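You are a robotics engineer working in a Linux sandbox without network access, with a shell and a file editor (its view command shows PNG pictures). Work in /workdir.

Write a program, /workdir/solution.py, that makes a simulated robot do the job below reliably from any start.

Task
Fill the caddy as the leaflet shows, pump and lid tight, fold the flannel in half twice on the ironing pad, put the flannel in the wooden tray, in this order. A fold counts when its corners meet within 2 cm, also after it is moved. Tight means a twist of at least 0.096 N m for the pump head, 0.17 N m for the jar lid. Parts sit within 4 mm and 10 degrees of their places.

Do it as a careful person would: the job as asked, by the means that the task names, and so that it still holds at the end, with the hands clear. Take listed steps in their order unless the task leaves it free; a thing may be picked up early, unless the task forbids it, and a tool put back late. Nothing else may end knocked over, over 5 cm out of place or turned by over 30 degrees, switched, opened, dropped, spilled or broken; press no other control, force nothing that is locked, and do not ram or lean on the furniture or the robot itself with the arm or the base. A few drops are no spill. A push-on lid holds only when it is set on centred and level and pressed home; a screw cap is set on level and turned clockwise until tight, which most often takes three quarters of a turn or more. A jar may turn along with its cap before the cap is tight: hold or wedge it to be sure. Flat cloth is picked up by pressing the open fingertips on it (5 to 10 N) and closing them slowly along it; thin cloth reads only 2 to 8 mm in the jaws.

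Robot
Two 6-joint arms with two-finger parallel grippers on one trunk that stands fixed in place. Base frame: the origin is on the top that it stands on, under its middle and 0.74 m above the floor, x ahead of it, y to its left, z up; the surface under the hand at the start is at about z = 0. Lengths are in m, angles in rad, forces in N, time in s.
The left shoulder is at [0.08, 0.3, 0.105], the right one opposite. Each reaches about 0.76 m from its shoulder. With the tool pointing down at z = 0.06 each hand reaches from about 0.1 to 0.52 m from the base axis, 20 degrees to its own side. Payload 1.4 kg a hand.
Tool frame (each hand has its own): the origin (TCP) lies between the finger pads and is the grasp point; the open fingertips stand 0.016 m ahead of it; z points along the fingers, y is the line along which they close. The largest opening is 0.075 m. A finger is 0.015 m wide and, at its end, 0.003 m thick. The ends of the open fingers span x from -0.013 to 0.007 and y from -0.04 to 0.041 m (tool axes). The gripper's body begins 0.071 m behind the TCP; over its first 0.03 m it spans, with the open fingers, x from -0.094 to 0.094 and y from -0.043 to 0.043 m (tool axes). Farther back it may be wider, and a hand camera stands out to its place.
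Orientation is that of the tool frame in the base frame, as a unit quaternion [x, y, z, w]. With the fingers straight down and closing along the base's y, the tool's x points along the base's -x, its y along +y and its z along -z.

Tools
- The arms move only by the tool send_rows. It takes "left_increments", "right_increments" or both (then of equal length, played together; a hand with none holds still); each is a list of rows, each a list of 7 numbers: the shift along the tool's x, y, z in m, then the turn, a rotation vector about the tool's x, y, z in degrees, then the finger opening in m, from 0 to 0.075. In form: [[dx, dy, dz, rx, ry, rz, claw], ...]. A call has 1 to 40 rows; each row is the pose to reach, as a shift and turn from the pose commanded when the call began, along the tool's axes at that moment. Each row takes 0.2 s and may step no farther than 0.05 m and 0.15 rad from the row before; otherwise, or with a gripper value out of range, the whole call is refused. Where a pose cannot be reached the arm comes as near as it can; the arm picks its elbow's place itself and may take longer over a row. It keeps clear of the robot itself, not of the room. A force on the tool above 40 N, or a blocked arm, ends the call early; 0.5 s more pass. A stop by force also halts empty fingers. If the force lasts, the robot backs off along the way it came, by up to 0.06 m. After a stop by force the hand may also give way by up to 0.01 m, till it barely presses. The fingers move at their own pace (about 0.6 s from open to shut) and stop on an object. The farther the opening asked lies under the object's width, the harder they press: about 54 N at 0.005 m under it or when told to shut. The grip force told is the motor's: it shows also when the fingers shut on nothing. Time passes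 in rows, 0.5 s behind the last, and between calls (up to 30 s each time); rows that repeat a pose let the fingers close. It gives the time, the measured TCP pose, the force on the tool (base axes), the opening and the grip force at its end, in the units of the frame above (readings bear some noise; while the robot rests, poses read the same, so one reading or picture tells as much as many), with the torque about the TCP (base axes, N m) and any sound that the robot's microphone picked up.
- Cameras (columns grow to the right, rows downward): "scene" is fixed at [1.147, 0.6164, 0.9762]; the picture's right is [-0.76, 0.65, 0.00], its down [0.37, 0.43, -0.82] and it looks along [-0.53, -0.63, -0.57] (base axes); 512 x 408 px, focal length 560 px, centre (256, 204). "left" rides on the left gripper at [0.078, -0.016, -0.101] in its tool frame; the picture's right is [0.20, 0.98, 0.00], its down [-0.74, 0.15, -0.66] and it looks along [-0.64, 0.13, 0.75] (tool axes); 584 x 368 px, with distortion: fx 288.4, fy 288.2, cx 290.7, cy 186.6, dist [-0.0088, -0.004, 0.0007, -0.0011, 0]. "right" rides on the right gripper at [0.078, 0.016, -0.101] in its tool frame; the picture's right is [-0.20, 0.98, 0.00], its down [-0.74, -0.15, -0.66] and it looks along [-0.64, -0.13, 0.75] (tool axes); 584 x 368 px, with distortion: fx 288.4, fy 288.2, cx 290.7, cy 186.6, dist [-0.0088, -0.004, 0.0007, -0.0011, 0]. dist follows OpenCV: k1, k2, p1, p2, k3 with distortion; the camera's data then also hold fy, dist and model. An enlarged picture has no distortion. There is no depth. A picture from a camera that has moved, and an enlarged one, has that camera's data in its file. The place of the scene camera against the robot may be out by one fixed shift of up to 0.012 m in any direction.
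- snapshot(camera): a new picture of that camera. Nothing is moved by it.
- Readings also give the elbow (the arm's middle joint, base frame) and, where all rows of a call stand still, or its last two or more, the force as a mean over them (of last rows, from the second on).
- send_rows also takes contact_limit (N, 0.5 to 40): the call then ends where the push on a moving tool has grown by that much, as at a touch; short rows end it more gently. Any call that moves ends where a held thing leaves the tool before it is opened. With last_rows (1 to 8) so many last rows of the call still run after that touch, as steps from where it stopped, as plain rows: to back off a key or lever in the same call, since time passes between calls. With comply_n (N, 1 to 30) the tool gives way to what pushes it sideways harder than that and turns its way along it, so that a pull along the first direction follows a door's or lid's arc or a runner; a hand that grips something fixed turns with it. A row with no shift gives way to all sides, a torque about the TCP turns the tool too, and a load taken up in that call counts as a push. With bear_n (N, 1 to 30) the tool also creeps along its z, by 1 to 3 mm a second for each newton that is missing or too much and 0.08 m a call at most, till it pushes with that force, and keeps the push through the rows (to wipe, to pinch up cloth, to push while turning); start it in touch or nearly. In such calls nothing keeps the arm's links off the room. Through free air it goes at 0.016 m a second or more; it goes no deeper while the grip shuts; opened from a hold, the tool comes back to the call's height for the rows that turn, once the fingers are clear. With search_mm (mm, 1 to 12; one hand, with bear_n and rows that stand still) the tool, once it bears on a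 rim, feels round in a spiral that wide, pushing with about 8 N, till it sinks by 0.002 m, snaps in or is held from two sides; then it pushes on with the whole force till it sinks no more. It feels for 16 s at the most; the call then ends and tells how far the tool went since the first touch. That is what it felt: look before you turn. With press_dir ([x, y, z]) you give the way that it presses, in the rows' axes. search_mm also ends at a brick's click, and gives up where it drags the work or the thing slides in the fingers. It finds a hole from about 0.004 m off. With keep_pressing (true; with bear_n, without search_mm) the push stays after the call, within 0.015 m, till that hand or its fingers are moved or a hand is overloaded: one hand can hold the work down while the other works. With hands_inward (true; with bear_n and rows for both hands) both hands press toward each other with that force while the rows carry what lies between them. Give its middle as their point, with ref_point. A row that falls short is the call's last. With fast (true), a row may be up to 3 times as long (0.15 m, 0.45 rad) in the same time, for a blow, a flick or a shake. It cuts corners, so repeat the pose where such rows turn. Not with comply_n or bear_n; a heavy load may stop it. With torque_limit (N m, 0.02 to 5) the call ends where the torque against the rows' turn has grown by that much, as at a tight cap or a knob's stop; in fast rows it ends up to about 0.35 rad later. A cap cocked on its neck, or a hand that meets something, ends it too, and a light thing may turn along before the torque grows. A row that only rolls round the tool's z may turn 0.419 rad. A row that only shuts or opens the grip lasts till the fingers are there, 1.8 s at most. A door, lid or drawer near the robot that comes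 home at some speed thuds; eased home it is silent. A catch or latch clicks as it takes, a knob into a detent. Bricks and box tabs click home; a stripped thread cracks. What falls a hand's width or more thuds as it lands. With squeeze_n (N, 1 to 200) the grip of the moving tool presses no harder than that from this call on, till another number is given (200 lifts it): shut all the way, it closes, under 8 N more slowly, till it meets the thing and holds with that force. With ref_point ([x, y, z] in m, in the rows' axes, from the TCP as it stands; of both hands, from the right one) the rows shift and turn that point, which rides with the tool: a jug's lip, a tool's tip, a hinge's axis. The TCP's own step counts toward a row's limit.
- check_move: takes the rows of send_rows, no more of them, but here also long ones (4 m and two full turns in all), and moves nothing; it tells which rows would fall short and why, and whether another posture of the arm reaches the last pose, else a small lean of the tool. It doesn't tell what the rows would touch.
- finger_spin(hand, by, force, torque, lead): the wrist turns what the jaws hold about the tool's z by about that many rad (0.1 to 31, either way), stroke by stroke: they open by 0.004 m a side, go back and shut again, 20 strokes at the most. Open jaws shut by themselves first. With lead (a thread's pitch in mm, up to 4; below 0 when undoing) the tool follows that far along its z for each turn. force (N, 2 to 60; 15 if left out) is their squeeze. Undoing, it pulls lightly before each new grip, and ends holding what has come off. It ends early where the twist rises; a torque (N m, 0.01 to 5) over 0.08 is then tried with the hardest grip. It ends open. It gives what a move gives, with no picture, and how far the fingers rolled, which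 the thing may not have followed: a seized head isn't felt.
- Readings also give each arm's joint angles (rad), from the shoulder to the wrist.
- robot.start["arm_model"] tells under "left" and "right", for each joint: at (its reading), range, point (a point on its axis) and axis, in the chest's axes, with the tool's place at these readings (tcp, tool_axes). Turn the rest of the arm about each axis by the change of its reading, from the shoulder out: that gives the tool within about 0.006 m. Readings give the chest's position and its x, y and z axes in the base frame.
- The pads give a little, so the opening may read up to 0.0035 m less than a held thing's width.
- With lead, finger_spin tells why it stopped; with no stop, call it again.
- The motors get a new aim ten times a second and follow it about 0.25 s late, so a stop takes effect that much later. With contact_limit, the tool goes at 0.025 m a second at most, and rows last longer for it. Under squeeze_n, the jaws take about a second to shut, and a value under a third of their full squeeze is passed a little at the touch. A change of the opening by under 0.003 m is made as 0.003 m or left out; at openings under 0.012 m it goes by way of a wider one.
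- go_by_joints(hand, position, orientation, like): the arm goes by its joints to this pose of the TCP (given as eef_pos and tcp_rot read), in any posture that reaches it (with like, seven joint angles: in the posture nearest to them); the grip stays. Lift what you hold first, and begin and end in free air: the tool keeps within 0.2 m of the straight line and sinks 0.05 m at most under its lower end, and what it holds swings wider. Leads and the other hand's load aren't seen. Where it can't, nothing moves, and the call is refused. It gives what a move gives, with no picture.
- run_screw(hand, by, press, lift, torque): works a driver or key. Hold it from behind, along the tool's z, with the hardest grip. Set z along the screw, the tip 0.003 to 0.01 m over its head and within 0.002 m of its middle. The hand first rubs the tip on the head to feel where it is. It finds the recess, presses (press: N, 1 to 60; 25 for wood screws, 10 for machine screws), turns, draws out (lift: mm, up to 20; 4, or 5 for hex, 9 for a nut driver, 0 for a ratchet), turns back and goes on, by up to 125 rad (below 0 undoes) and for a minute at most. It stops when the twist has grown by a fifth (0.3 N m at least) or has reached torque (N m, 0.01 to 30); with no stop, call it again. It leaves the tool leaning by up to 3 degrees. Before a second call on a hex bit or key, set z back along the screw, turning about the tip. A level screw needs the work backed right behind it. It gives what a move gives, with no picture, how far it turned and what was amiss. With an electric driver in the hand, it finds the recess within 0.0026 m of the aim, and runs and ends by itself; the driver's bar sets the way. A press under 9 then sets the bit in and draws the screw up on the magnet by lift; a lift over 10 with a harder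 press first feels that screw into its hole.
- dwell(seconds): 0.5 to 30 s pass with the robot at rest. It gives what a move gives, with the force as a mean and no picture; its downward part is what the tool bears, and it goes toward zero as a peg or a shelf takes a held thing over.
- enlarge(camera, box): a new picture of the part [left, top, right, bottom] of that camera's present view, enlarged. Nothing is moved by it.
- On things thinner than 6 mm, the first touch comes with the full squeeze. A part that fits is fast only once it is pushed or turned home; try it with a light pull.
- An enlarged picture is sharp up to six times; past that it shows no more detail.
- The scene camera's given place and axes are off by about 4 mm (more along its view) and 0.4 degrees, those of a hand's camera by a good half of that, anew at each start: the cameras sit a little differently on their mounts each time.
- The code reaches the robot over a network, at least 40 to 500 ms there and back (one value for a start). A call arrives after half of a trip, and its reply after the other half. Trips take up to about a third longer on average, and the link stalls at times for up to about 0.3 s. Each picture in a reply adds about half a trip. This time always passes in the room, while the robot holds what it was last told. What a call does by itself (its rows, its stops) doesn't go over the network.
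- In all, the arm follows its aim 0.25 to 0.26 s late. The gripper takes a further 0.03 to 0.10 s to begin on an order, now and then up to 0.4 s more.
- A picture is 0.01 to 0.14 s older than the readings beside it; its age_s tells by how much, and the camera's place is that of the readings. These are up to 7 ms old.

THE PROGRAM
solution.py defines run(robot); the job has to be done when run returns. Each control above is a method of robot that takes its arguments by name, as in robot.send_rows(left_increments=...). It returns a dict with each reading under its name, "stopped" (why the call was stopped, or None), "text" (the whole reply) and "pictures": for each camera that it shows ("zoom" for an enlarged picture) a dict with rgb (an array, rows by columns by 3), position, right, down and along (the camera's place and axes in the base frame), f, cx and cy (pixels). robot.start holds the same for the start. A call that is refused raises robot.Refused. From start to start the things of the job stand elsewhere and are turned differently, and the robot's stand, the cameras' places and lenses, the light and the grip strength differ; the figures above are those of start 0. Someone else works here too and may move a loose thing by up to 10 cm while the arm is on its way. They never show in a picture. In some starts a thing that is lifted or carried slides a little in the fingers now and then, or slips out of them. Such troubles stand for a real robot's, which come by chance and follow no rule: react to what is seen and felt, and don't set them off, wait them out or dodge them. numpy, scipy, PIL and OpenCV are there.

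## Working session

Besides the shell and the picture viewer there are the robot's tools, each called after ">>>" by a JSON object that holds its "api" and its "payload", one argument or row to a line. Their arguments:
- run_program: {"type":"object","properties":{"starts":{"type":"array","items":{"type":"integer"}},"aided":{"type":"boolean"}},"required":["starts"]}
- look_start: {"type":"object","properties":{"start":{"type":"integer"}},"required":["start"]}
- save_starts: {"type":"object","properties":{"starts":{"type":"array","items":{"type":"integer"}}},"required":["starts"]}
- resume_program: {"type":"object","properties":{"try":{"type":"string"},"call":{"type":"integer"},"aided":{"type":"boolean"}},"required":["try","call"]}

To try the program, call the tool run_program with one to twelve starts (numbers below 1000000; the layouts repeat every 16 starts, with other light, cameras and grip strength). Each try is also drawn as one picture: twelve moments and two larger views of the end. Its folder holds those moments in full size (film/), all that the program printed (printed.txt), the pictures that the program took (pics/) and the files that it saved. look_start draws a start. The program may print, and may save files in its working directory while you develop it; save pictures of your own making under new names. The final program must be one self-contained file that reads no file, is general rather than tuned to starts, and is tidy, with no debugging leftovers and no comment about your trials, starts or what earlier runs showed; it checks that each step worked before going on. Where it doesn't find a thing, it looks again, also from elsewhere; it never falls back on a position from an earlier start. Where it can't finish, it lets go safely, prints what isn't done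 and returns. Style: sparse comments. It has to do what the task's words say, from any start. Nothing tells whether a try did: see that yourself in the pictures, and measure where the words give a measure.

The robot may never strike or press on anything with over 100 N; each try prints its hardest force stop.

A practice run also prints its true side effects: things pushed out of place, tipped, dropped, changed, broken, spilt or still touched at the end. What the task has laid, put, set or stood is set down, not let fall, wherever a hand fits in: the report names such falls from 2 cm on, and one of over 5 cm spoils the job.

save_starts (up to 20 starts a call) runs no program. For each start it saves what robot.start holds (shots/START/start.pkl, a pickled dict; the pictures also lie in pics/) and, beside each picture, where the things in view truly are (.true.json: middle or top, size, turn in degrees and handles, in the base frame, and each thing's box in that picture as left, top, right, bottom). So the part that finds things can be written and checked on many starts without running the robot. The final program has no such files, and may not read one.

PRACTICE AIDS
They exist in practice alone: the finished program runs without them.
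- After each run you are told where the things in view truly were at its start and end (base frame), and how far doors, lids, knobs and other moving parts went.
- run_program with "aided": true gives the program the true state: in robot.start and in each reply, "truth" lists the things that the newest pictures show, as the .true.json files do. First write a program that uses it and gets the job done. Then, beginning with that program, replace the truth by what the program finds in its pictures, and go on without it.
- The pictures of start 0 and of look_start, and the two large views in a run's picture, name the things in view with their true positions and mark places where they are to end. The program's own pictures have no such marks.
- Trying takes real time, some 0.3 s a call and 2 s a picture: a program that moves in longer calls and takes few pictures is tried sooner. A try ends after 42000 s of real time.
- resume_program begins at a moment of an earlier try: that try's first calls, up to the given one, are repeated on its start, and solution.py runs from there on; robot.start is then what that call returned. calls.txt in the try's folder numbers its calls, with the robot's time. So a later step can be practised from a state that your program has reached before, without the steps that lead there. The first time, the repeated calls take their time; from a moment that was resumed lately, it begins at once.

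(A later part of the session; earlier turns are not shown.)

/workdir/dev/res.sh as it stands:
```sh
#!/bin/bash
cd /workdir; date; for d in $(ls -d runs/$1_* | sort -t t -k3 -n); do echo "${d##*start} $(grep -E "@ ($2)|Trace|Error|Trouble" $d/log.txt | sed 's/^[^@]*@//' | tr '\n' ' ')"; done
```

>>> {"api": "run_program", "payload": {
  "starts": [64,65,66,67,68,69,70,71,72,73,74,75],
  "aided": true
}}

```text
start 64: the program ran to its end; ended at 214 s after 119 calls; force stops 0; side effects: wr pump is still touched; picture: runs/039_start64/film.png
truly, at the start (base frame, m): dispenser bottle middle [0.331, -0.718, 0.049], turned 115.0 degrees; hand cream jar middle [0.336, -0.536, 0.021], turned 95.0 degrees; tealight holder middle [0.423, -0.653, 0.017], turned 89.0 degrees; red tealight middle [0.422, -0.572, 0.008], turned 62.0 degrees; amber glass shade middle [0.423, -0.491, 0.028], turned 89.0 degrees; soap dish middle [0.496, -0.669, 0.008], turned -173.0 degrees; slatted soap rest middle [0.335, -0.472, 0.008], turned 90.0 degrees; honey soap middle [0.495, -0.511, 0.011], turned 171.0 degrees; pump head middle [0.351, -0.62, 0.051], turned 95.0 degrees; jar lid middle [0.415, -0.771, 0.007], turned 91.0 degrees; flannel middle [0.324, -0.249, 0.025], its own corners [[0.48, -0.384, 0.026], [0.459, -0.103, 0.027], [0.176, -0.119, 0.025], [0.197, -0.4, 0.025]], 100% lying open; ironing pad top [0.325, -0.25, 0.022], turned 92.0 degrees; wooden tray top [0.231, 0.061, 0.005], turned 82.0 degrees; bamboo caddy middle [0.23, -0.615, 0.009], turned 90.0 degrees; caddy leaflet middle [0.059, -0.654, 0.133], turned 90.0 degrees; pump block middle [0.344, -0.621, 0.027], turned 95.0 degrees
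truly, at the end (base frame, m): dispenser bottle middle [0.359, -0.636, 0.049], turned 95.0 degrees; hand cream jar middle [0.336, -0.536, 0.021], turned 95.0 degrees; tealight holder middle [0.423, -0.653, 0.017], turned 89.0 degrees; red tealight middle [0.434, -0.567, 0.008], turned 60.0 degrees; amber glass shade middle [0.423, -0.491, 0.028], turned 89.0 degrees; soap dish middle [0.496, -0.669, 0.008], turned -173.0 degrees; slatted soap rest middle [0.335, -0.472, 0.008], turned 90.0 degrees; honey soap middle [0.495, -0.511, 0.011], turned 171.0 degrees; pump head middle [0.365, -0.637, 0.088], turned 79.0 degrees; jar lid middle [0.415, -0.771, 0.007], turned 91.0 degrees; flannel middle [0.324, -0.249, 0.025], its own corners [[0.48, -0.384, 0.026], [0.459, -0.103, 0.027], [0.176, -0.119, 0.025], [0.197, -0.4, 0.025]], 100% lying open; ironing pad top [0.325, -0.25, 0.022], turned 92.0 degrees; wooden tray top [0.231, 0.061, 0.005], turned 82.0 degrees; pump block middle [0.4, -0.601, 0.027], turned 114.0 degrees; bamboo caddy middle [0.228, -0.607, 0.009], turned 89.0 degrees; caddy leaflet middle [0.059, -0.654, 0.133], turned 90.0 degrees
<run_path>.Trouble: a move was refused: row 1 steps farther than a row can; nothing moved

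start 65: the program ran to its end; ended at 40 s after 19 calls; force stops 0; side effects: wr holder is still touched; picture: runs/039_start65/film.png
truly, at the start (base frame, m): dispenser bottle middle [0.283, -0.778, 0.049], turned 113.0 degrees; hand cream jar middle [0.275, -0.604, 0.021], turned 82.0 degrees; tealight holder middle [0.37, -0.695, 0.017], turned 90.0 degrees; red tealight middle [0.434, -0.636, 0.008], turned 73.0 degrees; amber glass shade middle [0.367, -0.556, 0.028], turned 75.0 degrees; soap dish middle [0.455, -0.785, 0.008], turned 179.0 degrees; slatted soap rest middle [0.285, -0.522, 0.008], turned 90.0 degrees; honey soap middle [0.448, -0.557, 0.011], turned -158.0 degrees; pump head middle [0.301, -0.697, 0.051], turned 98.0 degrees; jar lid middle [0.382, -0.774, 0.007], turned 91.0 degrees; flannel middle [0.297, -0.3, 0.025], its own corners [[0.462, -0.425, 0.026], [0.424, -0.146, 0.027], [0.142, -0.18, 0.025], [0.181, -0.459, 0.025]], 100% lying open; ironing pad top [0.299, -0.301, 0.022], turned 95.0 degrees; wooden tray top [0.23, 0.028, 0.005], turned 89.0 degrees; bamboo caddy middle [0.18, -0.665, 0.009], turned 90.0 degrees; caddy leaflet middle [-0.06, -0.607, 0.133], turned 81.0 degrees; pump block middle [0.295, -0.698, 0.027], turned 98.0 degrees
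truly, at the end (base frame, m): dispenser bottle middle [0.283, -0.778, 0.049], turned 113.0 degrees; hand cream jar middle [0.275, -0.604, 0.021], turned 82.0 degrees; tealight holder middle [0.36, -0.683, 0.051], turned 82.0 degrees; red tealight middle [0.434, -0.636, 0.008], turned 73.0 degrees; amber glass shade middle [0.367, -0.556, 0.028], turned 75.0 degrees; soap dish middle [0.455, -0.785, 0.008], turned 179.0 degrees; slatted soap rest middle [0.285, -0.522, 0.008], turned 90.0 degrees; honey soap middle [0.448, -0.557, 0.011], turned -158.0 degrees; pump head middle [0.301, -0.697, 0.051], turned 98.0 degrees; jar lid middle [0.382, -0.774, 0.007], turned 91.0 degrees; flannel middle [0.297, -0.3, 0.025], its own corners [[0.462, -0.425, 0.026], [0.424, -0.146, 0.027], [0.142, -0.18, 0.025], [0.181, -0.459, 0.025]], 100% lying open; ironing pad top [0.299, -0.301, 0.022], turned 95.0 degrees; wooden tray top [0.23, 0.028, 0.005], turned 89.0 degrees; pump block middle [0.295, -0.698, 0.027], turned 98.0 degrees; bamboo caddy middle [0.18, -0.665, 0.009], turned 90.0 degrees; wooden tray middle [0.23, 0.028, 0.015], turned 89.0 degrees
me, self.halted))
<run_path>.Trouble: the right hand was stopped on its way: out of reach

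start 66: the program ran to its end; ended at 521 s after 314 calls; force stops 0; side effects: wr dish is still touched; picture: runs/039_start66/film.png
truly, at the start (base frame, m): dispenser bottle middle [0.325, -0.729, 0.049], turned 102.0 degrees; hand cream jar middle [0.349, -0.558, 0.021], turned 85.0 degrees; tealight holder middle [0.42, -0.645, 0.017], turned 90.0 degrees; red tealight middle [0.42, -0.585, 0.008], turned 90.0 degrees; amber glass shade middle [0.433, -0.519, 0.028], turned 72.0 degrees; soap dish middle [0.504, -0.678, 0.008], turned 171.0 degrees; slatted soap rest middle [0.344, -0.487, 0.008], turned 85.0 degrees; honey soap middle [0.51, -0.549, 0.011], turned -178.0 degrees; pump head middle [0.345, -0.637, 0.051], turned 105.0 degrees; jar lid middle [0.416, -0.758, 0.007], turned 69.0 degrees; flannel middle [0.319, -0.263, 0.025], its own corners [[0.473, -0.4, 0.026], [0.458, -0.119, 0.027], [0.174, -0.13, 0.025], [0.19, -0.411, 0.025]], 100% lying open; ironing pad top [0.321, -0.264, 0.022], turned 91.0 degrees; wooden tray top [0.23, 0.053, 0.005], turned 79.0 degrees; bamboo caddy middle [0.23, -0.615, 0.009], turned 90.0 degrees; pump block middle [0.339, -0.638, 0.027], turned 105.0 degrees; caddy leaflet middle [-0.012, -0.643, 0.133], turned 91.0 degrees
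truly, at the end (base frame, m): dispenser bottle middle [0.325, -0.729, 0.049], turned 102.0 degrees; hand cream jar middle [0.349, -0.558, 0.021], turned 85.0 degrees; tealight holder middle [0.42, -0.645, 0.017], turned 90.0 degrees; red tealight middle [0.42, -0.585, 0.008], turned 90.0 degrees; amber glass shade middle [0.433, -0.519, 0.028], turned 72.0 degrees; soap dish middle [0.235, -0.48, 0.031], turned -88.0 degrees; slatted soap rest middle [0.344, -0.487, 0.008], turned 85.0 degrees; honey soap middle [0.51, -0.549, 0.011], turned -178.0 degrees; pump head middle [0.345, -0.637, 0.051], turned 105.0 degrees; jar lid middle [0.416, -0.758, 0.007], turned 69.0 degrees; flannel middle [0.319, -0.26, 0.025], its own corners [[0.473, -0.399, 0.026], [0.459, -0.118, 0.027], [0.175, -0.127, 0.025], [0.189, -0.408, 0.025]], 100% lying open; ironing pad top [0.32, -0.261, 0.022], turned 90.0 degrees; wooden tray top [0.23, 0.053, 0.005], turned 79.0 degrees; bamboo caddy middle [0.23, -0.584, 0.009], turned 92.0 degrees; pump block middle [0.339, -0.638, 0.027], turned 105.0 degrees; ironing pad middle [0.32, -0.261, 0.011], turned 90.0 degrees
ap')
                                         ^^^^^^^^^^^^^^^^^^^^^^^^^
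TimeoutError: cap

start 67: the program ran to its end; ended at 523 s after 341 calls; force stops 1, the hardest at 40 N; side effects: wr slats is still touched; picture: runs/039_start67/film.png
truly, at the start (base frame, m): dispenser bottle middle [0.351, -0.719, 0.049], turned 86.0 degrees; hand cream jar middle [0.326, -0.539, 0.021], turned 94.0 degrees; tealight holder middle [0.42, -0.645, 0.017], turned 90.0 degrees; red tealight middle [0.42, -0.585, 0.008], turned 90.0 degrees; amber glass shade middle [0.429, -0.517, 0.028], turned 86.0 degrees; soap dish middle [0.497, -0.669, 0.008], turned 178.0 degrees; slatted soap rest middle [0.345, -0.467, 0.008], turned 88.0 degrees; honey soap middle [0.505, -0.552, 0.011], turned 168.0 degrees; pump head middle [0.342, -0.618, 0.051], turned 81.0 degrees; jar lid middle [0.448, -0.753, 0.007], turned 89.0 degrees; flannel middle [0.293, -0.262, 0.025], its own corners [[0.444, -0.402, 0.026], [0.434, -0.121, 0.027], [0.15, -0.127, 0.025], [0.16, -0.408, 0.025]], 100% lying open; ironing pad top [0.294, -0.263, 0.022], turned 90.0 degrees; wooden tray top [0.255, 0.064, 0.005], turned 81.0 degrees; bamboo caddy middle [0.23, -0.615, 0.009], turned 90.0 degrees; pump block middle [0.336, -0.617, 0.027], turned 81.0 degrees; caddy leaflet middle [-0.015, -0.64, 0.133], turned 81.0 degrees
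truly, at the end (base frame, m): dispenser bottle middle [0.351, -0.719, 0.049], turned 86.0 degrees; hand cream jar middle [0.326, -0.539, 0.021], turned 94.0 degrees; tealight holder middle [0.42, -0.645, 0.017], turned 90.0 degrees; red tealight middle [0.42, -0.585, 0.008], turned 90.0 degrees; amber glass shade middle [0.421, -0.525, 0.028], turned 91.0 degrees; soap dish middle [0.253, -0.489, 0.014], turned 86.0 degrees; slatted soap rest middle [0.343, -0.464, 0.026], turned 89.0 degrees; honey soap middle [0.505, -0.552, 0.011], turned 168.0 degrees; pump head middle [0.342, -0.618, 0.051], turned 81.0 degrees; jar lid middle [0.448, -0.753, 0.007], turned 89.0 degrees; flannel middle [0.293, -0.262, 0.025], its own corners [[0.444, -0.402, 0.026], [0.434, -0.121, 0.027], [0.15, -0.127, 0.025], [0.16, -0.408, 0.025]], 100% lying open; ironing pad top [0.294, -0.263, 0.022], turned 90.0 degrees; wooden tray top [0.255, 0.064, 0.005], turned 81.0 degrees; pump block middle [0.336, -0.617, 0.027], turned 81.0 degrees; bamboo caddy middle [0.247, -0.59, 0.009], turned 86.0 degrees; ironing pad middle [0.294, -0.263, 0.011], turned 90.0 degrees
ap')
                                         ^^^^^^^^^^^^^^^^^^^^^^^^^
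TimeoutError: cap

start 68: the program ran to its end; ended at 366 s after 197 calls; force stops 0; side effects: wr pump is still touched; picture: runs/039_start68/film.png
truly, at the start (base frame, m): dispenser bottle middle [0.33, -0.739, 0.049], turned 98.0 degrees; hand cream jar middle [0.321, -0.55, 0.021], turned 84.0 degrees; tealight holder middle [0.414, -0.646, 0.017], turned 94.0 degrees; red tealight middle [0.411, -0.562, 0.008], turned 96.0 degrees; amber glass shade middle [0.42, -0.48, 0.028], turned 79.0 degrees; soap dish middle [0.501, -0.695, 0.008], turned 161.0 degrees; slatted soap rest middle [0.335, -0.472, 0.008], turned 90.0 degrees; honey soap middle [0.505, -0.492, 0.011], turned -162.0 degrees; pump head middle [0.339, -0.631, 0.051], turned 87.0 degrees; jar lid middle [0.413, -0.769, 0.007], turned 82.0 degrees; flannel middle [0.31, -0.254, 0.025], its own corners [[0.457, -0.399, 0.026], [0.455, -0.118, 0.027], [0.172, -0.114, 0.025], [0.173, -0.396, 0.025]], 100% lying open; ironing pad top [0.311, -0.255, 0.022], turned 88.0 degrees; wooden tray top [0.363, 0.072, 0.005], turned 78.0 degrees; bamboo caddy middle [0.23, -0.615, 0.009], turned 90.0 degrees; caddy leaflet middle [0.022, -0.671, 0.133], turned 99.0 degrees; pump block middle [0.333, -0.63, 0.027], turned 87.0 degrees
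truly, at the end (base frame, m): dispenser bottle middle [0.342, -0.643, 0.049], turned 30.0 degrees; hand cream jar middle [0.321, -0.55, 0.021], turned 84.0 degrees; tealight holder middle [0.444, -0.65, 0.017], turned 94.0 degrees; red tealight middle [0.411, -0.562, 0.008], turned 96.0 degrees; amber glass shade middle [0.42, -0.48, 0.028], turned 79.0 degrees; soap dish middle [0.501, -0.695, 0.008], turned 161.0 degrees; slatted soap rest middle [0.335, -0.472, 0.008], turned 90.0 degrees; honey soap middle [0.505, -0.492, 0.011], turned -162.0 degrees; pump head middle [0.347, -0.647, 0.088], turned 57.0 degrees; jar lid middle [0.413, -0.769, 0.007], turned 82.0 degrees; flannel middle [0.31, -0.254, 0.025], its own corners [[0.457, -0.399, 0.026], [0.455, -0.118, 0.027], [0.172, -0.114, 0.025], [0.173, -0.396, 0.025]], 100% lying open; ironing pad top [0.311, -0.255, 0.022], turned 88.0 degrees; wooden tray top [0.363, 0.072, 0.005], turned 78.0 degrees; pump block middle [0.393, -0.623, 0.027], turned 93.0 degrees; bamboo caddy middle [0.226, -0.607, 0.009], turned 89.0 degrees; wooden tray middle [0.363, 0.072, 0.015], turned 78.0 degrees
<run_path>.Trouble: a move was refused: row 1 steps farther than a row can; nothing moved

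start 69: the program ran to its end; ended at 531 s after 217 calls; force stops 0; side effects: wr dish is still touched; picture: runs/039_start69/film.png
truly, at the start (base frame, m): dispenser bottle middle [0.344, -0.704, 0.049], turned 110.0 degrees; hand cream jar middle [0.33, -0.542, 0.021], turned 86.0 degrees; tealight holder middle [0.422, -0.648, 0.017], turned 89.0 degrees; red tealight middle [0.437, -0.567, 0.008], turned 52.0 degrees; amber glass shade middle [0.429, -0.47, 0.028], turned 73.0 degrees; soap dish middle [0.502, -0.695, 0.008], turned -170.0 degrees; slatted soap rest middle [0.338, -0.457, 0.008], turned 84.0 degrees; honey soap middle [0.513, -0.497, 0.011], turned 167.0 degrees; pump head middle [0.348, -0.619, 0.051], turned 93.0 degrees; jar lid middle [0.423, -0.746, 0.007], turned 97.0 degrees; flannel middle [0.309, -0.246, 0.025], its own corners [[0.465, -0.381, 0.026], [0.446, -0.101, 0.027], [0.162, -0.115, 0.025], [0.181, -0.396, 0.025]], 100% lying open; ironing pad top [0.31, -0.247, 0.022], turned 91.0 degrees; wooden tray top [0.295, 0.084, 0.005], turned 77.0 degrees; bamboo caddy middle [0.23, -0.615, 0.009], turned 90.0 degrees; pump block middle [0.342, -0.619, 0.027], turned 93.0 degrees; caddy leaflet middle [0.002, -0.656, 0.133], turned 100.0 degrees
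truly, at the end (base frame, m): dispenser bottle middle [0.358, -0.707, 0.049], turned 116.0 degrees; hand cream jar middle [0.33, -0.542, 0.021], turned 86.0 degrees; tealight holder middle [0.422, -0.648, 0.017], turned 89.0 degrees; red tealight middle [0.437, -0.567, 0.008], turned 52.0 degrees; amber glass shade middle [0.429, -0.47, 0.028], turned 73.0 degrees; soap dish middle [0.255, -0.503, 0.034], turned -85.0 degrees; slatted soap rest middle [0.338, -0.457, 0.008], turned 84.0 degrees; honey soap middle [0.513, -0.497, 0.011], turned 167.0 degrees; pump head middle [0.351, -0.617, 0.051], turned 97.0 degrees; jar lid middle [0.423, -0.746, 0.007], turned 97.0 degrees; flannel middle [0.309, -0.246, 0.025], its own corners [[0.465, -0.381, 0.026], [0.446, -0.101, 0.027], [0.162, -0.115, 0.025], [0.181, -0.396, 0.025]], 100% lying open; ironing pad top [0.31, -0.247, 0.022], turned 91.0 degrees; wooden tray top [0.295, 0.084, 0.005], turned 77.0 degrees; bamboo caddy middle [0.259, -0.617, 0.009], turned 96.0 degrees; pump block middle [0.345, -0.618, 0.027], turned 97.0 degrees; wooden tray middle [0.295, 0.084, 0.015], turned 77.0 degrees
ap')
                                         ^^^^^^^^^^^^^^^^^^^^^^^^^
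TimeoutError: cap

start 70: the program ran to its end; ended at 533 s after 195 calls; force stops 0; side effects: wr pump is still touched; picture: runs/039_start70/film.png
truly, at the start (base frame, m): dispenser bottle middle [0.325, -0.703, 0.049], turned 98.0 degrees; hand cream jar middle [0.335, -0.545, 0.021], turned 90.0 degrees; tealight holder middle [0.416, -0.648, 0.017], turned 94.0 degrees; red tealight middle [0.46, -0.57, 0.008], turned 87.0 degrees; amber glass shade middle [0.431, -0.503, 0.028], turned 94.0 degrees; soap dish middle [0.505, -0.705, 0.008], turned -176.0 degrees; slatted soap rest middle [0.351, -0.48, 0.008], turned 89.0 degrees; honey soap middle [0.505, -0.487, 0.011], turned -163.0 degrees; pump head middle [0.327, -0.621, 0.051], turned 89.0 degrees; jar lid middle [0.415, -0.758, 0.007], turned 102.0 degrees; flannel middle [0.305, -0.259, 0.025], its own corners [[0.457, -0.4, 0.026], [0.447, -0.119, 0.027], [0.163, -0.124, 0.025], [0.173, -0.405, 0.025]], 100% lying open; ironing pad top [0.307, -0.261, 0.022], turned 90.0 degrees; wooden tray top [0.304, 0.09, 0.005], turned 118.0 degrees; bamboo caddy middle [0.23, -0.615, 0.009], turned 90.0 degrees; pump block middle [0.321, -0.621, 0.027], turned 89.0 degrees; caddy leaflet middle [0.065, -0.688, 0.133], turned 89.0 degrees
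truly, at the end (base frame, m): dispenser bottle middle [0.378, -0.64, 0.132], turned -8.0 degrees; hand cream jar middle [0.328, -0.464, 0.021], turned 113.0 degrees; tealight holder middle [0.456, -0.66, 0.017], turned 95.0 degrees; red tealight middle [0.46, -0.57, 0.008], turned 87.0 degrees; amber glass shade middle [0.432, -0.504, 0.028], turned 94.0 degrees; soap dish middle [0.508, -0.706, 0.008], turned -179.0 degrees; slatted soap rest middle [0.392, -0.449, 0.008], turned 88.0 degrees; honey soap middle [0.505, -0.487, 0.011], turned -163.0 degrees; pump head middle [0.345, -0.619, 0.129], turned 57.0 degrees; jar lid middle [0.415, -0.758, 0.007], turned 102.0 degrees; flannel middle [0.305, -0.259, 0.025], its own corners [[0.457, -0.4, 0.026], [0.447, -0.119, 0.027], [0.163, -0.124, 0.025], [0.173, -0.405, 0.025]], 100% lying open; ironing pad top [0.307, -0.26, 0.022], turned 90.0 degrees; wooden tray top [0.304, 0.09, 0.005], turned 118.0 degrees; pump block middle [0.331, -0.518, 0.027], turned 75.0 degrees; bamboo caddy middle [0.228, -0.613, 0.009], turned 89.0 degrees; wooden tray middle [0.304, 0.09, 0.015], turned 118.0 degrees
ap')
                                         ^^^^^^^^^^^^^^^^^^^^^^^^^
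TimeoutError: cap

start 71: the program ran to its end; ended at 521 s after 273 calls; force stops 0; side effects: wr chimney is still touched; picture: runs/039_start71/film.png
truly, at the start (base frame, m): dispenser bottle middle [0.333, -0.716, 0.049], turned 86.0 degrees; hand cream jar middle [0.352, -0.552, 0.021], turned 91.0 degrees; tealight holder middle [0.409, -0.647, 0.017], turned 85.0 degrees; red tealight middle [0.414, -0.581, 0.008], turned 95.0 degrees; amber glass shade middle [0.431, -0.51, 0.028], turned 100.0 degrees; soap dish middle [0.496, -0.726, 0.008], turned 179.0 degrees; slatted soap rest middle [0.351, -0.488, 0.008], turned 92.0 degrees; honey soap middle [0.514, -0.53, 0.011], turned 173.0 degrees; pump head middle [0.327, -0.627, 0.051], turned 90.0 degrees; jar lid middle [0.41, -0.717, 0.007], turned 90.0 degrees; flannel middle [0.294, -0.261, 0.025], its own corners [[0.449, -0.398, 0.026], [0.432, -0.117, 0.027], [0.149, -0.129, 0.025], [0.165, -0.41, 0.025]], 100% lying open; ironing pad top [0.295, -0.262, 0.022], turned 91.0 degrees; wooden tray top [0.348, 0.072, 0.005], turned 123.0 degrees; bamboo caddy middle [0.23, -0.615, 0.009], turned 90.0 degrees; pump block middle [0.321, -0.627, 0.027], turned 90.0 degrees; caddy leaflet middle [0.011, -0.652, 0.133], turned 90.0 degrees
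truly, at the end (base frame, m): dispenser bottle middle [0.333, -0.716, 0.049], turned 86.0 degrees; hand cream jar middle [0.352, -0.552, 0.021], turned 91.0 degrees; tealight holder middle [0.21, -0.581, 0.023], turned 33.0 degrees; red tealight middle [0.21, -0.581, 0.04], turned -67.0 degrees; amber glass shade middle [0.207, -0.58, 0.071], turned 75.0 degrees; soap dish middle [0.496, -0.726, 0.008], turned 179.0 degrees; slatted soap rest middle [0.351, -0.488, 0.008], turned 92.0 degrees; honey soap middle [0.514, -0.53, 0.011], turned 173.0 degrees; pump head middle [0.327, -0.627, 0.051], turned 90.0 degrees; jar lid middle [0.41, -0.717, 0.007], turned 90.0 degrees; flannel middle [0.294, -0.261, 0.025], its own corners [[0.449, -0.398, 0.026], [0.432, -0.117, 0.027], [0.149, -0.129, 0.025], [0.165, -0.41, 0.025]], 100% lying open; ironing pad top [0.295, -0.262, 0.022], turned 91.0 degrees; wooden tray top [0.348, 0.072, 0.005], turned 123.0 degrees; bamboo caddy middle [0.21, -0.612, 0.009], turned 91.0 degrees; pump block middle [0.321, -0.627, 0.027], turned 90.0 degrees; caddy leaflet middle [0.011, -0.652, 0.133], turned 90.0 degrees
ap')
                                         ^^^^^^^^^^^^^^^^^^^^^^^^^
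TimeoutError: cap

start 72: the program ran to its end; ended at 74 s after 35 calls; force stops 0; side effects: wr dish is still touched; picture: runs/039_start72/film.png
truly, at the start (base frame, m): dispenser bottle middle [0.334, -0.735, 0.049], turned 72.0 degrees; hand cream jar middle [0.324, -0.549, 0.021], turned 89.0 degrees; tealight holder middle [0.42, -0.645, 0.017], turned 90.0 degrees; red tealight middle [0.389, -0.557, 0.008], turned 92.0 degrees; amber glass shade middle [0.503, -0.478, 0.028], turned 102.0 degrees; soap dish middle [0.5, -0.672, 0.008], turned -174.0 degrees; slatted soap rest middle [0.368, -0.467, 0.008], turned 83.0 degrees; honey soap middle [0.499, -0.572, 0.011], turned 177.0 degrees; pump head middle [0.338, -0.639, 0.051], turned 97.0 degrees; jar lid middle [0.447, -0.761, 0.007], turned 76.0 degrees; flannel middle [0.331, -0.259, 0.025], its own corners [[0.482, -0.399, 0.026], [0.472, -0.118, 0.027], [0.188, -0.123, 0.025], [0.198, -0.405, 0.025]], 100% lying open; ironing pad top [0.332, -0.26, 0.022], turned 90.0 degrees; wooden tray top [0.367, 0.056, 0.005], turned 73.0 degrees; bamboo caddy middle [0.23, -0.615, 0.009], turned 90.0 degrees; caddy leaflet middle [0.011, -0.67, 0.133], turned 95.0 degrees; pump block middle [0.332, -0.639, 0.027], turned 97.0 degrees
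truly, at the end (base frame, m): dispenser bottle middle [0.334, -0.735, 0.049], turned 72.0 degrees; hand cream jar middle [0.324, -0.549, 0.021], turned 89.0 degrees; tealight holder middle [0.438, -0.649, 0.017], turned 111.0 degrees; red tealight middle [0.389, -0.557, 0.008], turned 92.0 degrees; amber glass shade middle [0.503, -0.478, 0.028], turned 102.0 degrees; soap dish middle [0.513, -0.679, 0.015], turned -177.0 degrees; slatted soap rest middle [0.368, -0.467, 0.008], turned 83.0 degrees; honey soap middle [0.499, -0.572, 0.011], turned 177.0 degrees; pump head middle [0.524, -0.772, 0.056], turned 43.0 degrees; jar lid middle [0.464, -0.797, 0.007], turned 53.0 degrees; flannel middle [0.331, -0.259, 0.025], its own corners [[0.482, -0.399, 0.026], [0.472, -0.118, 0.027], [0.188, -0.123, 0.025], [0.198, -0.405, 0.025]], 100% lying open; ironing pad top [0.332, -0.26, 0.022], turned 90.0 degrees; wooden tray top [0.367, 0.056, 0.005], turned 73.0 degrees; pump block middle [0.514, -0.773, 0.033], turned 44.0 degrees; wooden tray middle [0.367, 0.056, 0.015], turned 73.0 degrees; bamboo caddy middle [0.23, -0.672, 0.009], turned 89.0 degrees
d in row 22 (right hand): the arm was blocked; the commanded pose is now the measured one

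start 73: the program ran to its end; ended at 155 s after 104 calls; force stops 0; side effects: none; picture: runs/039_start73/film.png
truly, at the start (base frame, m): dispenser bottle middle [0.281, -0.802, 0.049], turned 83.0 degrees; hand cream jar middle [0.271, -0.609, 0.021], turned 88.0 degrees; tealight holder middle [0.365, -0.698, 0.017], turned 89.0 degrees; red tealight middle [0.369, -0.622, 0.008], turned 78.0 degrees; amber glass shade middle [0.383, -0.537, 0.028], turned 81.0 degrees; soap dish middle [0.45, -0.766, 0.008], turned 173.0 degrees; slatted soap rest middle [0.281, -0.537, 0.008], turned 84.0 degrees; honey soap middle [0.441, -0.649, 0.011], turned 157.0 degrees; pump head middle [0.292, -0.682, 0.051], turned 92.0 degrees; jar lid middle [0.369, -0.805, 0.007], turned 70.0 degrees; flannel middle [0.312, -0.304, 0.025], its own corners [[0.474, -0.432, 0.026], [0.442, -0.153, 0.027], [0.159, -0.181, 0.025], [0.191, -0.46, 0.025]], 100% lying open; ironing pad top [0.313, -0.305, 0.022], turned 94.0 degrees; wooden tray top [0.19, 0.039, 0.005], turned 94.0 degrees; bamboo caddy middle [0.18, -0.665, 0.009], turned 90.0 degrees; caddy leaflet middle [-0.083, -0.624, 0.133], turned 91.0 degrees; pump block middle [0.285, -0.682, 0.027], turned 92.0 degrees
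truly, at the end (base frame, m): dispenser bottle middle [0.281, -0.802, 0.049], turned 83.0 degrees; hand cream jar middle [0.271, -0.609, 0.021], turned 88.0 degrees; tealight holder middle [0.365, -0.698, 0.017], turned 89.0 degrees; red tealight middle [0.369, -0.622, 0.008], turned 78.0 degrees; amber glass shade middle [0.383, -0.537, 0.028], turned 81.0 degrees; soap dish middle [0.184, -0.562, 0.014], turned -91.0 degrees; slatted soap rest middle [0.282, -0.537, 0.008], turned 83.0 degrees; honey soap middle [0.441, -0.649, 0.011], turned 157.0 degrees; pump head middle [0.292, -0.682, 0.051], turned 92.0 degrees; jar lid middle [0.369, -0.805, 0.007], turned 70.0 degrees; flannel middle [0.312, -0.304, 0.025], its own corners [[0.474, -0.432, 0.026], [0.442, -0.153, 0.027], [0.159, -0.181, 0.025], [0.191, -0.46, 0.025]], 100% lying open; ironing pad top [0.313, -0.305, 0.022], turned 94.0 degrees; wooden tray top [0.19, 0.039, 0.005], turned 94.0 degrees; pump block middle [0.285, -0.682, 0.027], turned 92.0 degrees; bamboo caddy middle [0.184, -0.664, 0.009], turned 89.0 degrees; ironing pad middle [0.313, -0.305, 0.011], turned 94.0 degrees
install
    raise Trouble(reason)
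<run_path>.Trouble: there is no room to handle the rest

start 74: the program ran to its end; ended at 272 s after 150 calls; force stops 0; side effects: wr pump is still touched; picture: runs/039_start74/film.png
truly, at the start (base frame, m): dispenser bottle middle [0.279, -0.804, 0.049], turned 103.0 degrees; hand cream jar middle [0.3, -0.628, 0.021], turned 100.0 degrees; tealight holder middle [0.37, -0.695, 0.017], turned 90.0 degrees; red tealight middle [0.432, -0.601, 0.008], turned 97.0 degrees; amber glass shade middle [0.373, -0.519, 0.028], turned 116.0 degrees; soap dish middle [0.449, -0.786, 0.008], turned -176.0 degrees; slatted soap rest middle [0.285, -0.504, 0.008], turned 93.0 degrees; honey soap middle [0.456, -0.527, 0.011], turned -179.0 degrees; pump head middle [0.29, -0.717, 0.051], turned 106.0 degrees; jar lid middle [0.376, -0.803, 0.007], turned 87.0 degrees; flannel middle [0.322, -0.287, 0.025], its own corners [[0.473, -0.428, 0.026], [0.463, -0.147, 0.027], [0.179, -0.151, 0.025], [0.189, -0.433, 0.025]], 100% lying open; ironing pad top [0.323, -0.288, 0.022], turned 90.0 degrees; wooden tray top [0.339, 0.036, 0.005], turned 94.0 degrees; bamboo caddy middle [0.18, -0.665, 0.009], turned 90.0 degrees; caddy leaflet middle [-0.031, -0.724, 0.133], turned 90.0 degrees; pump block middle [0.284, -0.718, 0.027], turned 106.0 degrees
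truly, at the end (base frame, m): dispenser bottle middle [0.279, -0.728, 0.051], turned 69.0 degrees; hand cream jar middle [0.3, -0.628, 0.021], turned 100.0 degrees; tealight holder middle [0.376, -0.693, 0.017], turned 90.0 degrees; red tealight middle [0.432, -0.601, 0.008], turned 97.0 degrees; amber glass shade middle [0.373, -0.519, 0.028], turned 116.0 degrees; soap dish middle [0.449, -0.786, 0.008], turned -176.0 degrees; slatted soap rest middle [0.285, -0.504, 0.008], turned 93.0 degrees; honey soap middle [0.456, -0.527, 0.011], turned -179.0 degrees; pump head middle [0.288, -0.729, 0.089], turned 71.0 degrees; jar lid middle [0.376, -0.803, 0.007], turned 87.0 degrees; flannel middle [0.322, -0.287, 0.025], its own corners [[0.473, -0.428, 0.026], [0.463, -0.147, 0.027], [0.179, -0.151, 0.025], [0.189, -0.433, 0.025]], 100% lying open; ironing pad top [0.323, -0.288, 0.022], turned 90.0 degrees; wooden tray top [0.339, 0.036, 0.005], turned 94.0 degrees; pump block middle [0.325, -0.704, 0.027], turned 113.0 degrees; bamboo caddy middle [0.172, -0.646, 0.009], turned 89.0 degrees; wooden tray middle [0.339, 0.036, 0.015], turned 94.0 degrees
<run_path>.Trouble: a move was refused: row 1 steps farther than a row can; nothing moved

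start 75: the program ran to its end; ended at 188 s after 136 calls; force stops 0; side effects: none; picture: runs/039_start75/film.png
truly, at the start (base frame, m): dispenser bottle middle [0.325, -0.72, 0.049], turned 103.0 degrees; hand cream jar middle [0.332, -0.559, 0.021], turned 92.0 degrees; tealight holder middle [0.42, -0.645, 0.017], turned 90.0 degrees; red tealight middle [0.42, -0.585, 0.008], turned 90.0 degrees; amber glass shade middle [0.428, -0.519, 0.028], turned 86.0 degrees; soap dish middle [0.499, -0.674, 0.008], turned 168.0 degrees; slatted soap rest middle [0.342, -0.484, 0.008], turned 73.0 degrees; honey soap middle [0.509, -0.532, 0.011], turned 176.0 degrees; pump head middle [0.33, -0.64, 0.051], turned 94.0 degrees; jar lid middle [0.413, -0.727, 0.007], turned 91.0 degrees; flannel middle [0.331, -0.239, 0.025], its own corners [[0.479, -0.384, 0.026], [0.476, -0.102, 0.027], [0.192, -0.101, 0.025], [0.195, -0.382, 0.025]], 100% lying open; ironing pad top [0.332, -0.241, 0.022], turned 88.0 degrees; wooden tray top [0.266, 0.085, 0.005], turned 79.0 degrees; bamboo caddy middle [0.23, -0.615, 0.009], turned 90.0 degrees; caddy leaflet middle [0.048, -0.641, 0.133], turned 92.0 degrees; pump block middle [0.324, -0.641, 0.027], turned 94.0 degrees
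truly, at the end (base frame, m): dispenser bottle middle [0.325, -0.72, 0.049], turned 103.0 degrees; hand cream jar middle [0.332, -0.559, 0.021], turned 92.0 degrees; tealight holder middle [0.42, -0.645, 0.017], turned 90.0 degrees; red tealight middle [0.42, -0.585, 0.008], turned 90.0 degrees; amber glass shade middle [0.428, -0.519, 0.028], turned 86.0 degrees; soap dish middle [0.484, -0.455, 0.008], turned -63.0 degrees; slatted soap rest middle [0.342, -0.484, 0.008], turned 73.0 degrees; honey soap middle [0.509, -0.532, 0.011], turned 176.0 degrees; pump head middle [0.33, -0.64, 0.051], turned 94.0 degrees; jar lid middle [0.413, -0.727, 0.007], turned 91.0 degrees; flannel middle [0.331, -0.239, 0.025], its own corners [[0.479, -0.384, 0.026], [0.476, -0.102, 0.027], [0.192, -0.101, 0.025], [0.195, -0.382, 0.025]], 100% lying open; wooden tray top [0.266, 0.085, 0.005], turned 79.0 degrees; pump block middle [0.324, -0.641, 0.027], turned 94.0 degrees; wooden tray middle [0.266, 0.085, 0.015], turned 79.0 degrees; ironing pad middle [0.332, -0.241, 0.011], turned 88.0 degrees; bamboo caddy middle [0.23, -0.615, 0.009], turned 90.0 degrees
install
    raise Trouble(reason)
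<run_path>.Trouble: the dish does not stay in its place
```

```bash
cd /workdir; for s in 64 68 70 74 71 66 69 67; do echo == $s; grep -h '@ TR\|@ LOW\|@ !!' runs/039_start$s/log.txt | sed 's/^\[[0-9 ]*\] @ //;s/^TR //' | cut -c1-52 | head -24 | paste - - - ; done
```

```text
== 64
LOW bott s0 ok [-1,1,1] t0 [230,-615]90	pump v0 h0.5 true0 t1/1 drag3 sh1.0	pump v1 h1.0 true1 t2/2 drag1 sh1.0
pump v2 h10.6 true12 t3/4 drag0 sh1.0	pump v3 h8.4 true11 t7/7 drag0 sh1.0	pump v4 h0.5 true1 t3/3 drag6 sh1.1
pump v5 h6.7 true10 t12/12 drag1 sh1.1	!! a move was refused: row 1 steps farther than a ro	!! a move was refused: row 1 steps farther than a ro
== 68
LOW bott s0 ok [0,0,0] t0 [230,-614]90	pump v4 h7.0 true7 t2/0 drag0 sh1.1	pump v5 h6.9 true6 t0/0 drag0 sh1.1
pump v0 h6.1 true6 t1/0 drag0 sh1.0	pump v1 h7.3 true7 t1/1 drag0 sh1.0	pump v2 h-0.2 true0 t1/1 drag3 sh1.0
pump v3 h-0.4 true1 t2/2 drag2 sh1.0	pump v4 h0.3 true1 t2/2 drag7 sh1.1	pump v5 h10.6 true12 t1/1 drag3 sh1.1
pump v0 h10.8 true11 t1/1 drag0 sh1.0	pump v1 h11.1 true12 t1/1 drag0 sh1.0	pump v2 h11.0 true11 t1/1 drag0 sh1.0
pump v3 h11.8 true12 t2/2 drag0 sh1.0	pump v4 h0.7 true0 t1/1 drag2 sh1.1	pump v5 h8.4 true10 t10/10 drag0 sh1.1
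pump v0 h8.9 true11 t12/12 drag1 sh1.0	pump v1 h10.6 true11 t13/13 drag0 sh1.0	pump v2 h10.2 true10 t11/11 drag1 sh1.0
!! a move was refused: row 1 steps farther than a ro	!! a move was refused: row 1 steps farther than a ro	
== 70
LOW bott s0 ok [0,1,0] t0 [230,-615]90	pump v0 h5.8 true7 t1/0 drag0 sh1.0	pump v1 h-0.3 true0 t1/1 drag4 sh1.0
pump v2 h8.2 true11 t0/0 drag0 sh1.0	pump v3 h-2.8 true1 t2/2 drag4 sh1.0	pump v4 h4.2 true15 t7/7 drag0 sh1.1
pump v5 h3.4 true16 t10/10 drag0 sh1.1	pump v0 h2.2 true15 t8/8 drag0 sh0.5	pump v1 h-0.2 true15 t9/9 drag1 sh0.6
pump v2 h-1.6 true15 t10/10 drag0 sh0.4	pump v3 h-4.1 true15 t9/9 drag1 sh0.3	pump v4 h-1.3 true19 t13/13 drag0 sh1.1
pump v5 h-3.5 true20 t14/14 drag0 sh1.1	pump v0 h-5.4 true19 t13/13 drag0 sh0.5	!! a move was refused: row 1 steps farther than a ro
LOW pump s0 FAIL [0,-4,9] t5 [228,-613]89	LOW pump s0 FAIL [-30,40,-34] t8 [228,-613]89	
== 74
LOW bott s1 ok [-1,0,1] t2 [180,-656]91	pump v4 h6.0 true7 t1/2 drag0 sh1.1	pump v5 h-0.8 true1 t2/2 drag14 sh1.1
pump v0 h7.6 true11 t11/11 drag0 sh1.0	pump v1 h7.6 true12 t9/9 drag0 sh1.0	pump v2 h7.7 true13 t12/12 drag1 sh1.0
pump v3 h7.1 true13 t15/15 drag0 sh1.0	pump v4 h5.6 true11 t11/11 drag0 sh1.1	pump v5 h8.0 true10 t12/12 drag0 sh1.1
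pump v0 h11.0 true13 t10/10 drag0 sh0.6	pump v1 h9.5 true13 t18/18 drag4 sh0.5	!! a move was refused: row 1 steps farther than a ro
!! a move was refused: row 1 steps farther than a ro		
== 71
LOW hold s0 ok [0,1,0] t0 [230,-615]90	LOW teal s0 ok [1,-2,-2] t1 [230,-615]90	shade v1 h-3.4 true7 t4/0 drag4 sh1.0
shade v2 h4.6 true8 t2/1 drag1 sh1.0	shade v3 h-2.4 true1 t2/2 drag2 sh1.0	shade v4 h4.2 true7 t2/1 drag1 sh1.1
shade v5 h4.7 true7 t1/1 drag6 sh1.1	shade v0 h0.1 true5 t6/0 drag0 sh1.0	shade v1 h-2.2 true1 t2/0 drag1 sh1.0
shade v2 h-1.4 true0 t1/0 drag4 sh1.0	shade v3 h-1.0 true4 t5/5 drag6 sh1.0	shade v4 h5.4 true9 t3/3 drag1 sh1.1
shade v5 h4.8 true6 t1/0 drag1 sh1.1	shade v0 h-1.1 true0 t1/0 drag1 sh1.0	shade v1 h-1.1 true0 t1/0 drag7 sh1.0
shade v2 h-2.9 true1 t2/0 drag2 sh1.0	shade v3 h-3.0 true3 t4/3 drag6 sh1.0	shade v4 h6.4 true9 t3/3 drag0 sh1.1
shade v5 h5.7 true7 t1/1 drag6 sh1.1	shade v0 h5.3 true7 t1/0 drag0 sh1.0	shade v1 h4.4 true7 t1/0 drag2 sh1.0
shade v2 h-1.6 true-1 t0/0 drag1 sh1.0	shade v3 h-1.6 true0 t1/0 drag1 sh1.0	shade v4 h5.4 true7 t1/1 drag0 sh1.1
== 66
LOW dish s0 ok [0,0,0] t1 [230,-615]90	dish v2 h0.7 true1 t1/0 drag7 sh1.0	dish v3 h0.3 true2 t2/0 drag10 sh1.0
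dish v4 h1.6 true2 t2/0 drag11 sh1.1	dish v5 h1.6 true2 t2/0 drag11 sh1.1	dish v0 h1.2 true2 t1/0 drag2 sh1.0
dish v1 h1.6 true2 t1/0 drag5 sh0.9	dish v2 h1.5 true2 t1/0 drag7 sh1.0	dish v3 h0.8 true1 t1/0 drag4 sh0.7
dish v4 h0.2 true0 t0/0 drag5 sh1.1	dish v5 h1.3 true2 t1/0 drag1 sh1.0	dish v0 h6.0 true7 t1/0 drag4 sh0.4
dish v1 h0.8 true2 t1/0 drag4 sh0.5	dish v2 h-0.2 true1 t1/0 drag5 sh0.6	dish v3 h-0.7 true0 t0/0 drag1 sh0.3
dish v4 h-0.6 true1 t0/0 drag2 sh1.1	!! a move was refused: row 1 steps farther than a ro	LOW dish s0 ok [0,-2,0] t0 [226,-569]92
dish v2 h-4.8 true-6 t0/0 drag5 sh1.0	!! a move was refused: row 1 steps farther than a ro	LOW dish s0 ok [0,-2,0] t0 [223,-565]90
dish v2 h10.5 true14 t2/0 drag9 sh1.0	dish v3 h7.8 true13 t2/0 drag13 sh1.0	!! a move was refused: row 1 steps farther than a ro
== 69
dish v5 h2.1 true3 t2/0 drag9 sh1.1	dish v0 h7.2 true11 t3/0 drag5 sh1.0	dish v1 h3.3 true8 t4/0 drag6 sh1.0
dish v2 h1.0 true5 t3/0 drag5 sh1.0	dish v3 h2.7 true10 t6/0 drag7 sh0.6	dish v4 h2.6 true8 t5/0 drag9 sh1.1
dish v5 h2.2 true7 t4/0 drag11 sh1.1	dish v0 h3.6 true12 t8/0 drag7 sh1.0	dish v1 h-0.1 true8 t5/0 drag5 sh0.9
dish v2 h1.3 true4 t1/0 drag5 sh0.9	dish v3 h-0.8 true3 t2/0 drag9 sh0.6	dish v4 h-1.1 true3 t2/0 drag7 sh1.1
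dish v5 h1.5 true7 t2/0 drag13 sh1.0	dish v0 h-1.9 true3 t1/0 drag1 sh0.9	dish v1 h-0.9 true4 t1/0 drag7 sh0.9
dish v2 h-0.4 true9 t4/0 drag6 sh0.6	dish v3 h2.0 true12 t4/0 drag20 sh0.6	dish v4 h-1.5 true7 t2/0 drag1 sh1.1
dish v5 h-4.7 true5 t2/0 drag12 sh1.1	dish v0 h-4.1 true4 t1/0 drag0 sh0.9	dish v1 h-2.9 true6 t1/0 drag4 sh0.9
dish v2 h-3.5 true6 t1/0 drag2 sh1.0	dish v3 h-4.5 true6 t2/0 drag8 sh0.8	dish v4 h-0.2 true9 t1/0 drag7 sh1.1
== 67
!! there is no room to handle the dish	LOW dish s0 FAIL [-5,-5,10] t0 [230,-615]90	LOW dish s0 ok [-2,2,2] t0 [230,-615]90
LOW dish s0 ok [0,0,0] t1 [230,-615]90	rest v3 h0.2 true3 t2/0 drag4 sh1.0	rest v4 h4.1 true5 t4/0 drag2 sh1.1
rest v5 h3.2 true7 t4/0 drag12 sh1.1	!! a move was refused: row 1 steps farther than a ro	LOW rest s0 ok [0,1,0] t0 [241,-623]90
rest v3 h-16.0 true-13 t3/0 drag15 sh0.9	!! a move was refused: row 1 steps farther than a ro	LOW rest s0 ok [1,0,0] t0 [240,-608]89
rest v3 h-2.2 true3 t1/0 drag6 sh1.0	rest v4 h5.5 true6 t1/0 drag2 sh1.0	rest v5 h5.9 true8 t2/0 drag3 sh1.1
!! a move was refused: row 1 steps farther than a ro	LOW rest s0 ok [0,0,0] t0 [241,-605]89	rest v3 h-17.0 true-15 t2/0 drag13 sh0.7
!! a move was refused: row 1 steps farther than a ro	LOW rest s0 ok [0,1,0] t0 [239,-592]88	rest v3 h-2.2 true5 t4/0 drag2 sh1.0
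rest v4 h4.5 true5 t0/0 drag1 sh1.1	rest v5 h6.0 true7 t2/0 drag6 sh1.1	rest v0 h5.3 true5 t0/0 drag0 sh1.0
```

```bash
cd /workdir; echo 65; grep -v '^ \|^Trace' runs/039_start65/log.txt | tail -9 | cut -c1-330; echo 72;  grep -v '^ \|^Trace' runs/039_start72/log.txt | tail -32 | cut -c1-200
```

```text
65
[19 40]    send_rows 5 {} r p[ 348.7 -705.3   76.3] F[-1.3  2.1 -4.2] M[-0.57 -0.48  0.02] w49.9 g30  right hand out of reach, approached as far as the arm can: row 3 (row 3: joint 4 at its end (1 is at the shoulder); short by 0.005 m and 0.052 rad)
[19 40] @ !! the right hand was stopped on its way: out of reach
[19 40] Traceback (most recent call last):
<run_path>.Trouble: the right hand was stopped on its way: out of reach

During handling of the above exception, another exception occurred:

<run_path>.Trouble: the right hand was stopped on its way: out of reach

72
[16 31]    send_rows 4 {} r p[ 493.5 -659.7   38.3] F[-2.8  1.5 -1.8] M[-0.01 -0.04  0.01] w54.1 g33  
[16 31] > bring
[17 37]    send_rows 24 {} r p[ 227.5 -518.8   55. ] F[ 1.4 -0.8  0.8] M[ 0.08  0.05 -0.03] w54.1 g33  
[19 37] look#5 cpu 2.1  cad9 bot7 lid9 blo9 pum6 || cad10 fla10 pad9 lea10 bot8 lid9 dis9 res10 hol8 jar7 soa8 blo9 pum8 tea7 sha8 ERR bottle[ 1 -5  0] jar[ 2 -4  0] holder[ 2 -4 -1] tealight[ 2 -5  0
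[20 42]    send_rows 6 {} r p[ 224.1 -518.2   40.5] F[-1.   1.   5.2] M[-0.08  0.09 -0.02] w54.1 g33  
[20 42]    stroke0 miss [ 0.9 -0.8  7.4]
[22 42] look#6 cpu 1.2  cad9 bot10 || cad9 fla10 pad10 lea10 dis7 jar5 ERR bottle[ 1 -5  0] jar[ 2 -4  0] holder[ 2 -4 -1] tealight[ 3 -5  0] shade[ 2 -4 -1] dish[10  1 16] rest[ 1 -4  0] soap[ 1 -5  
[23 45]    send_rows 6 {} r p[ 225.7 -519.9   40.8] F[-2.2  3.4 11.7] M[-0.21  0.16 -0.09] w54.1 g33  
[23 45]    stroke miss [ 6.7 -4.  13.7]
[24 47]    send_rows 6 {} r p[ 226.2 -520.8   40.5] F[-2.   4.2 16.2] M[-0.36  0.06 -0.14] w54.1 g33  
[24 47]    stroke0 miss [ 6.3 -3.2  8.1]
[26 47] look#7 cpu 1.2  cad6 bot9 || cad5 fla10 pad10 lea10 dis7 jar5 ERR bottle[ 1 -5  0] jar[ 2 -4  0] holder[ 2 -4 -1] tealight[ 2 -5  0] shade[ 2 -4 -1] dish[10  0 16] rest[ 1 -4  0] soap[ 1 -5  0
[27 51]    send_rows 6 {} r p[ 225.5 -520.5   37.8] F[-3.1  5.  21.2] M[-0.5   0.05 -0.13] w54.1 g33  
[27 51]    stroke miss [ 5.7 -2.7 11. ]
[28 59]    send_rows 34 {} r p[ 233.9 -534.4   28.6] F[-1.7  2.8 24.6] M[ 0.08 -0.22  0.04] w54.5 g35  
[28 59]    stirred [-16.5 -14.   13.6] share 0.00 0.46
[29 59] @ TR dish v2 h13.6 true8 t1/0 drag19 sh0.5
[30 61]    send_rows 6 {} r p[ 233.6 -535.3   32.6] F[ 2.5  0.9 12.1] M[ 0.04 -0.31 -0.01] w54.5 g35  
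[31 63]    send_rows 6 {} r p[ 211.6 -517.    34.9] F[ 2.1  1.3 16.3] M[-0.47  0.13 -0.06] w54.5 g35  
[31 63]    stroke0 miss [-7.1 -2.2  1.9]
[33 63] look#8 cpu 4.0 MOVED ['caddy'] cad9 bot10 || cad9 fla10 pad10 lea10 dis7 jar5 ERR bottle[ 2 -5  0] jar[ 3 -4  0] holder[ 2 -4 -1] tealight[ 3 -5  0] shade[ 2 -4 -1] dish[12  2 26] rest[ 1 -4  
[33 63] @ !! a move was refused: row 1 steps farther than a row can; nothing moved
[33 63] > bring
[34 74]    send_rows 22 {} r p[ 510.3 -668.8   22.7] F[ 0.5  0.2 -0.3] M[-0.06 -0.03 -0.02] w54.5 g35 stopped in row 22 (right hand): the arm was blocked; the commanded pose is now the measured one st
[34 74] @ !! the right hand was stopped on its way: stopped in row 22 (right hand): the arm was blocked; the commanded pose is now the measured one
[34 74] Traceback (most recent call last):
<run_path>.Trouble: a move was refused: row 1 steps farther than a row can; nothing moved

During handling of the above exception, another exception occurred:

<run_path>.Trouble: the right hand was stopped on its way: stopped in row 22 (right hand): the arm was blocked; the commanded pose is now the measured one
```

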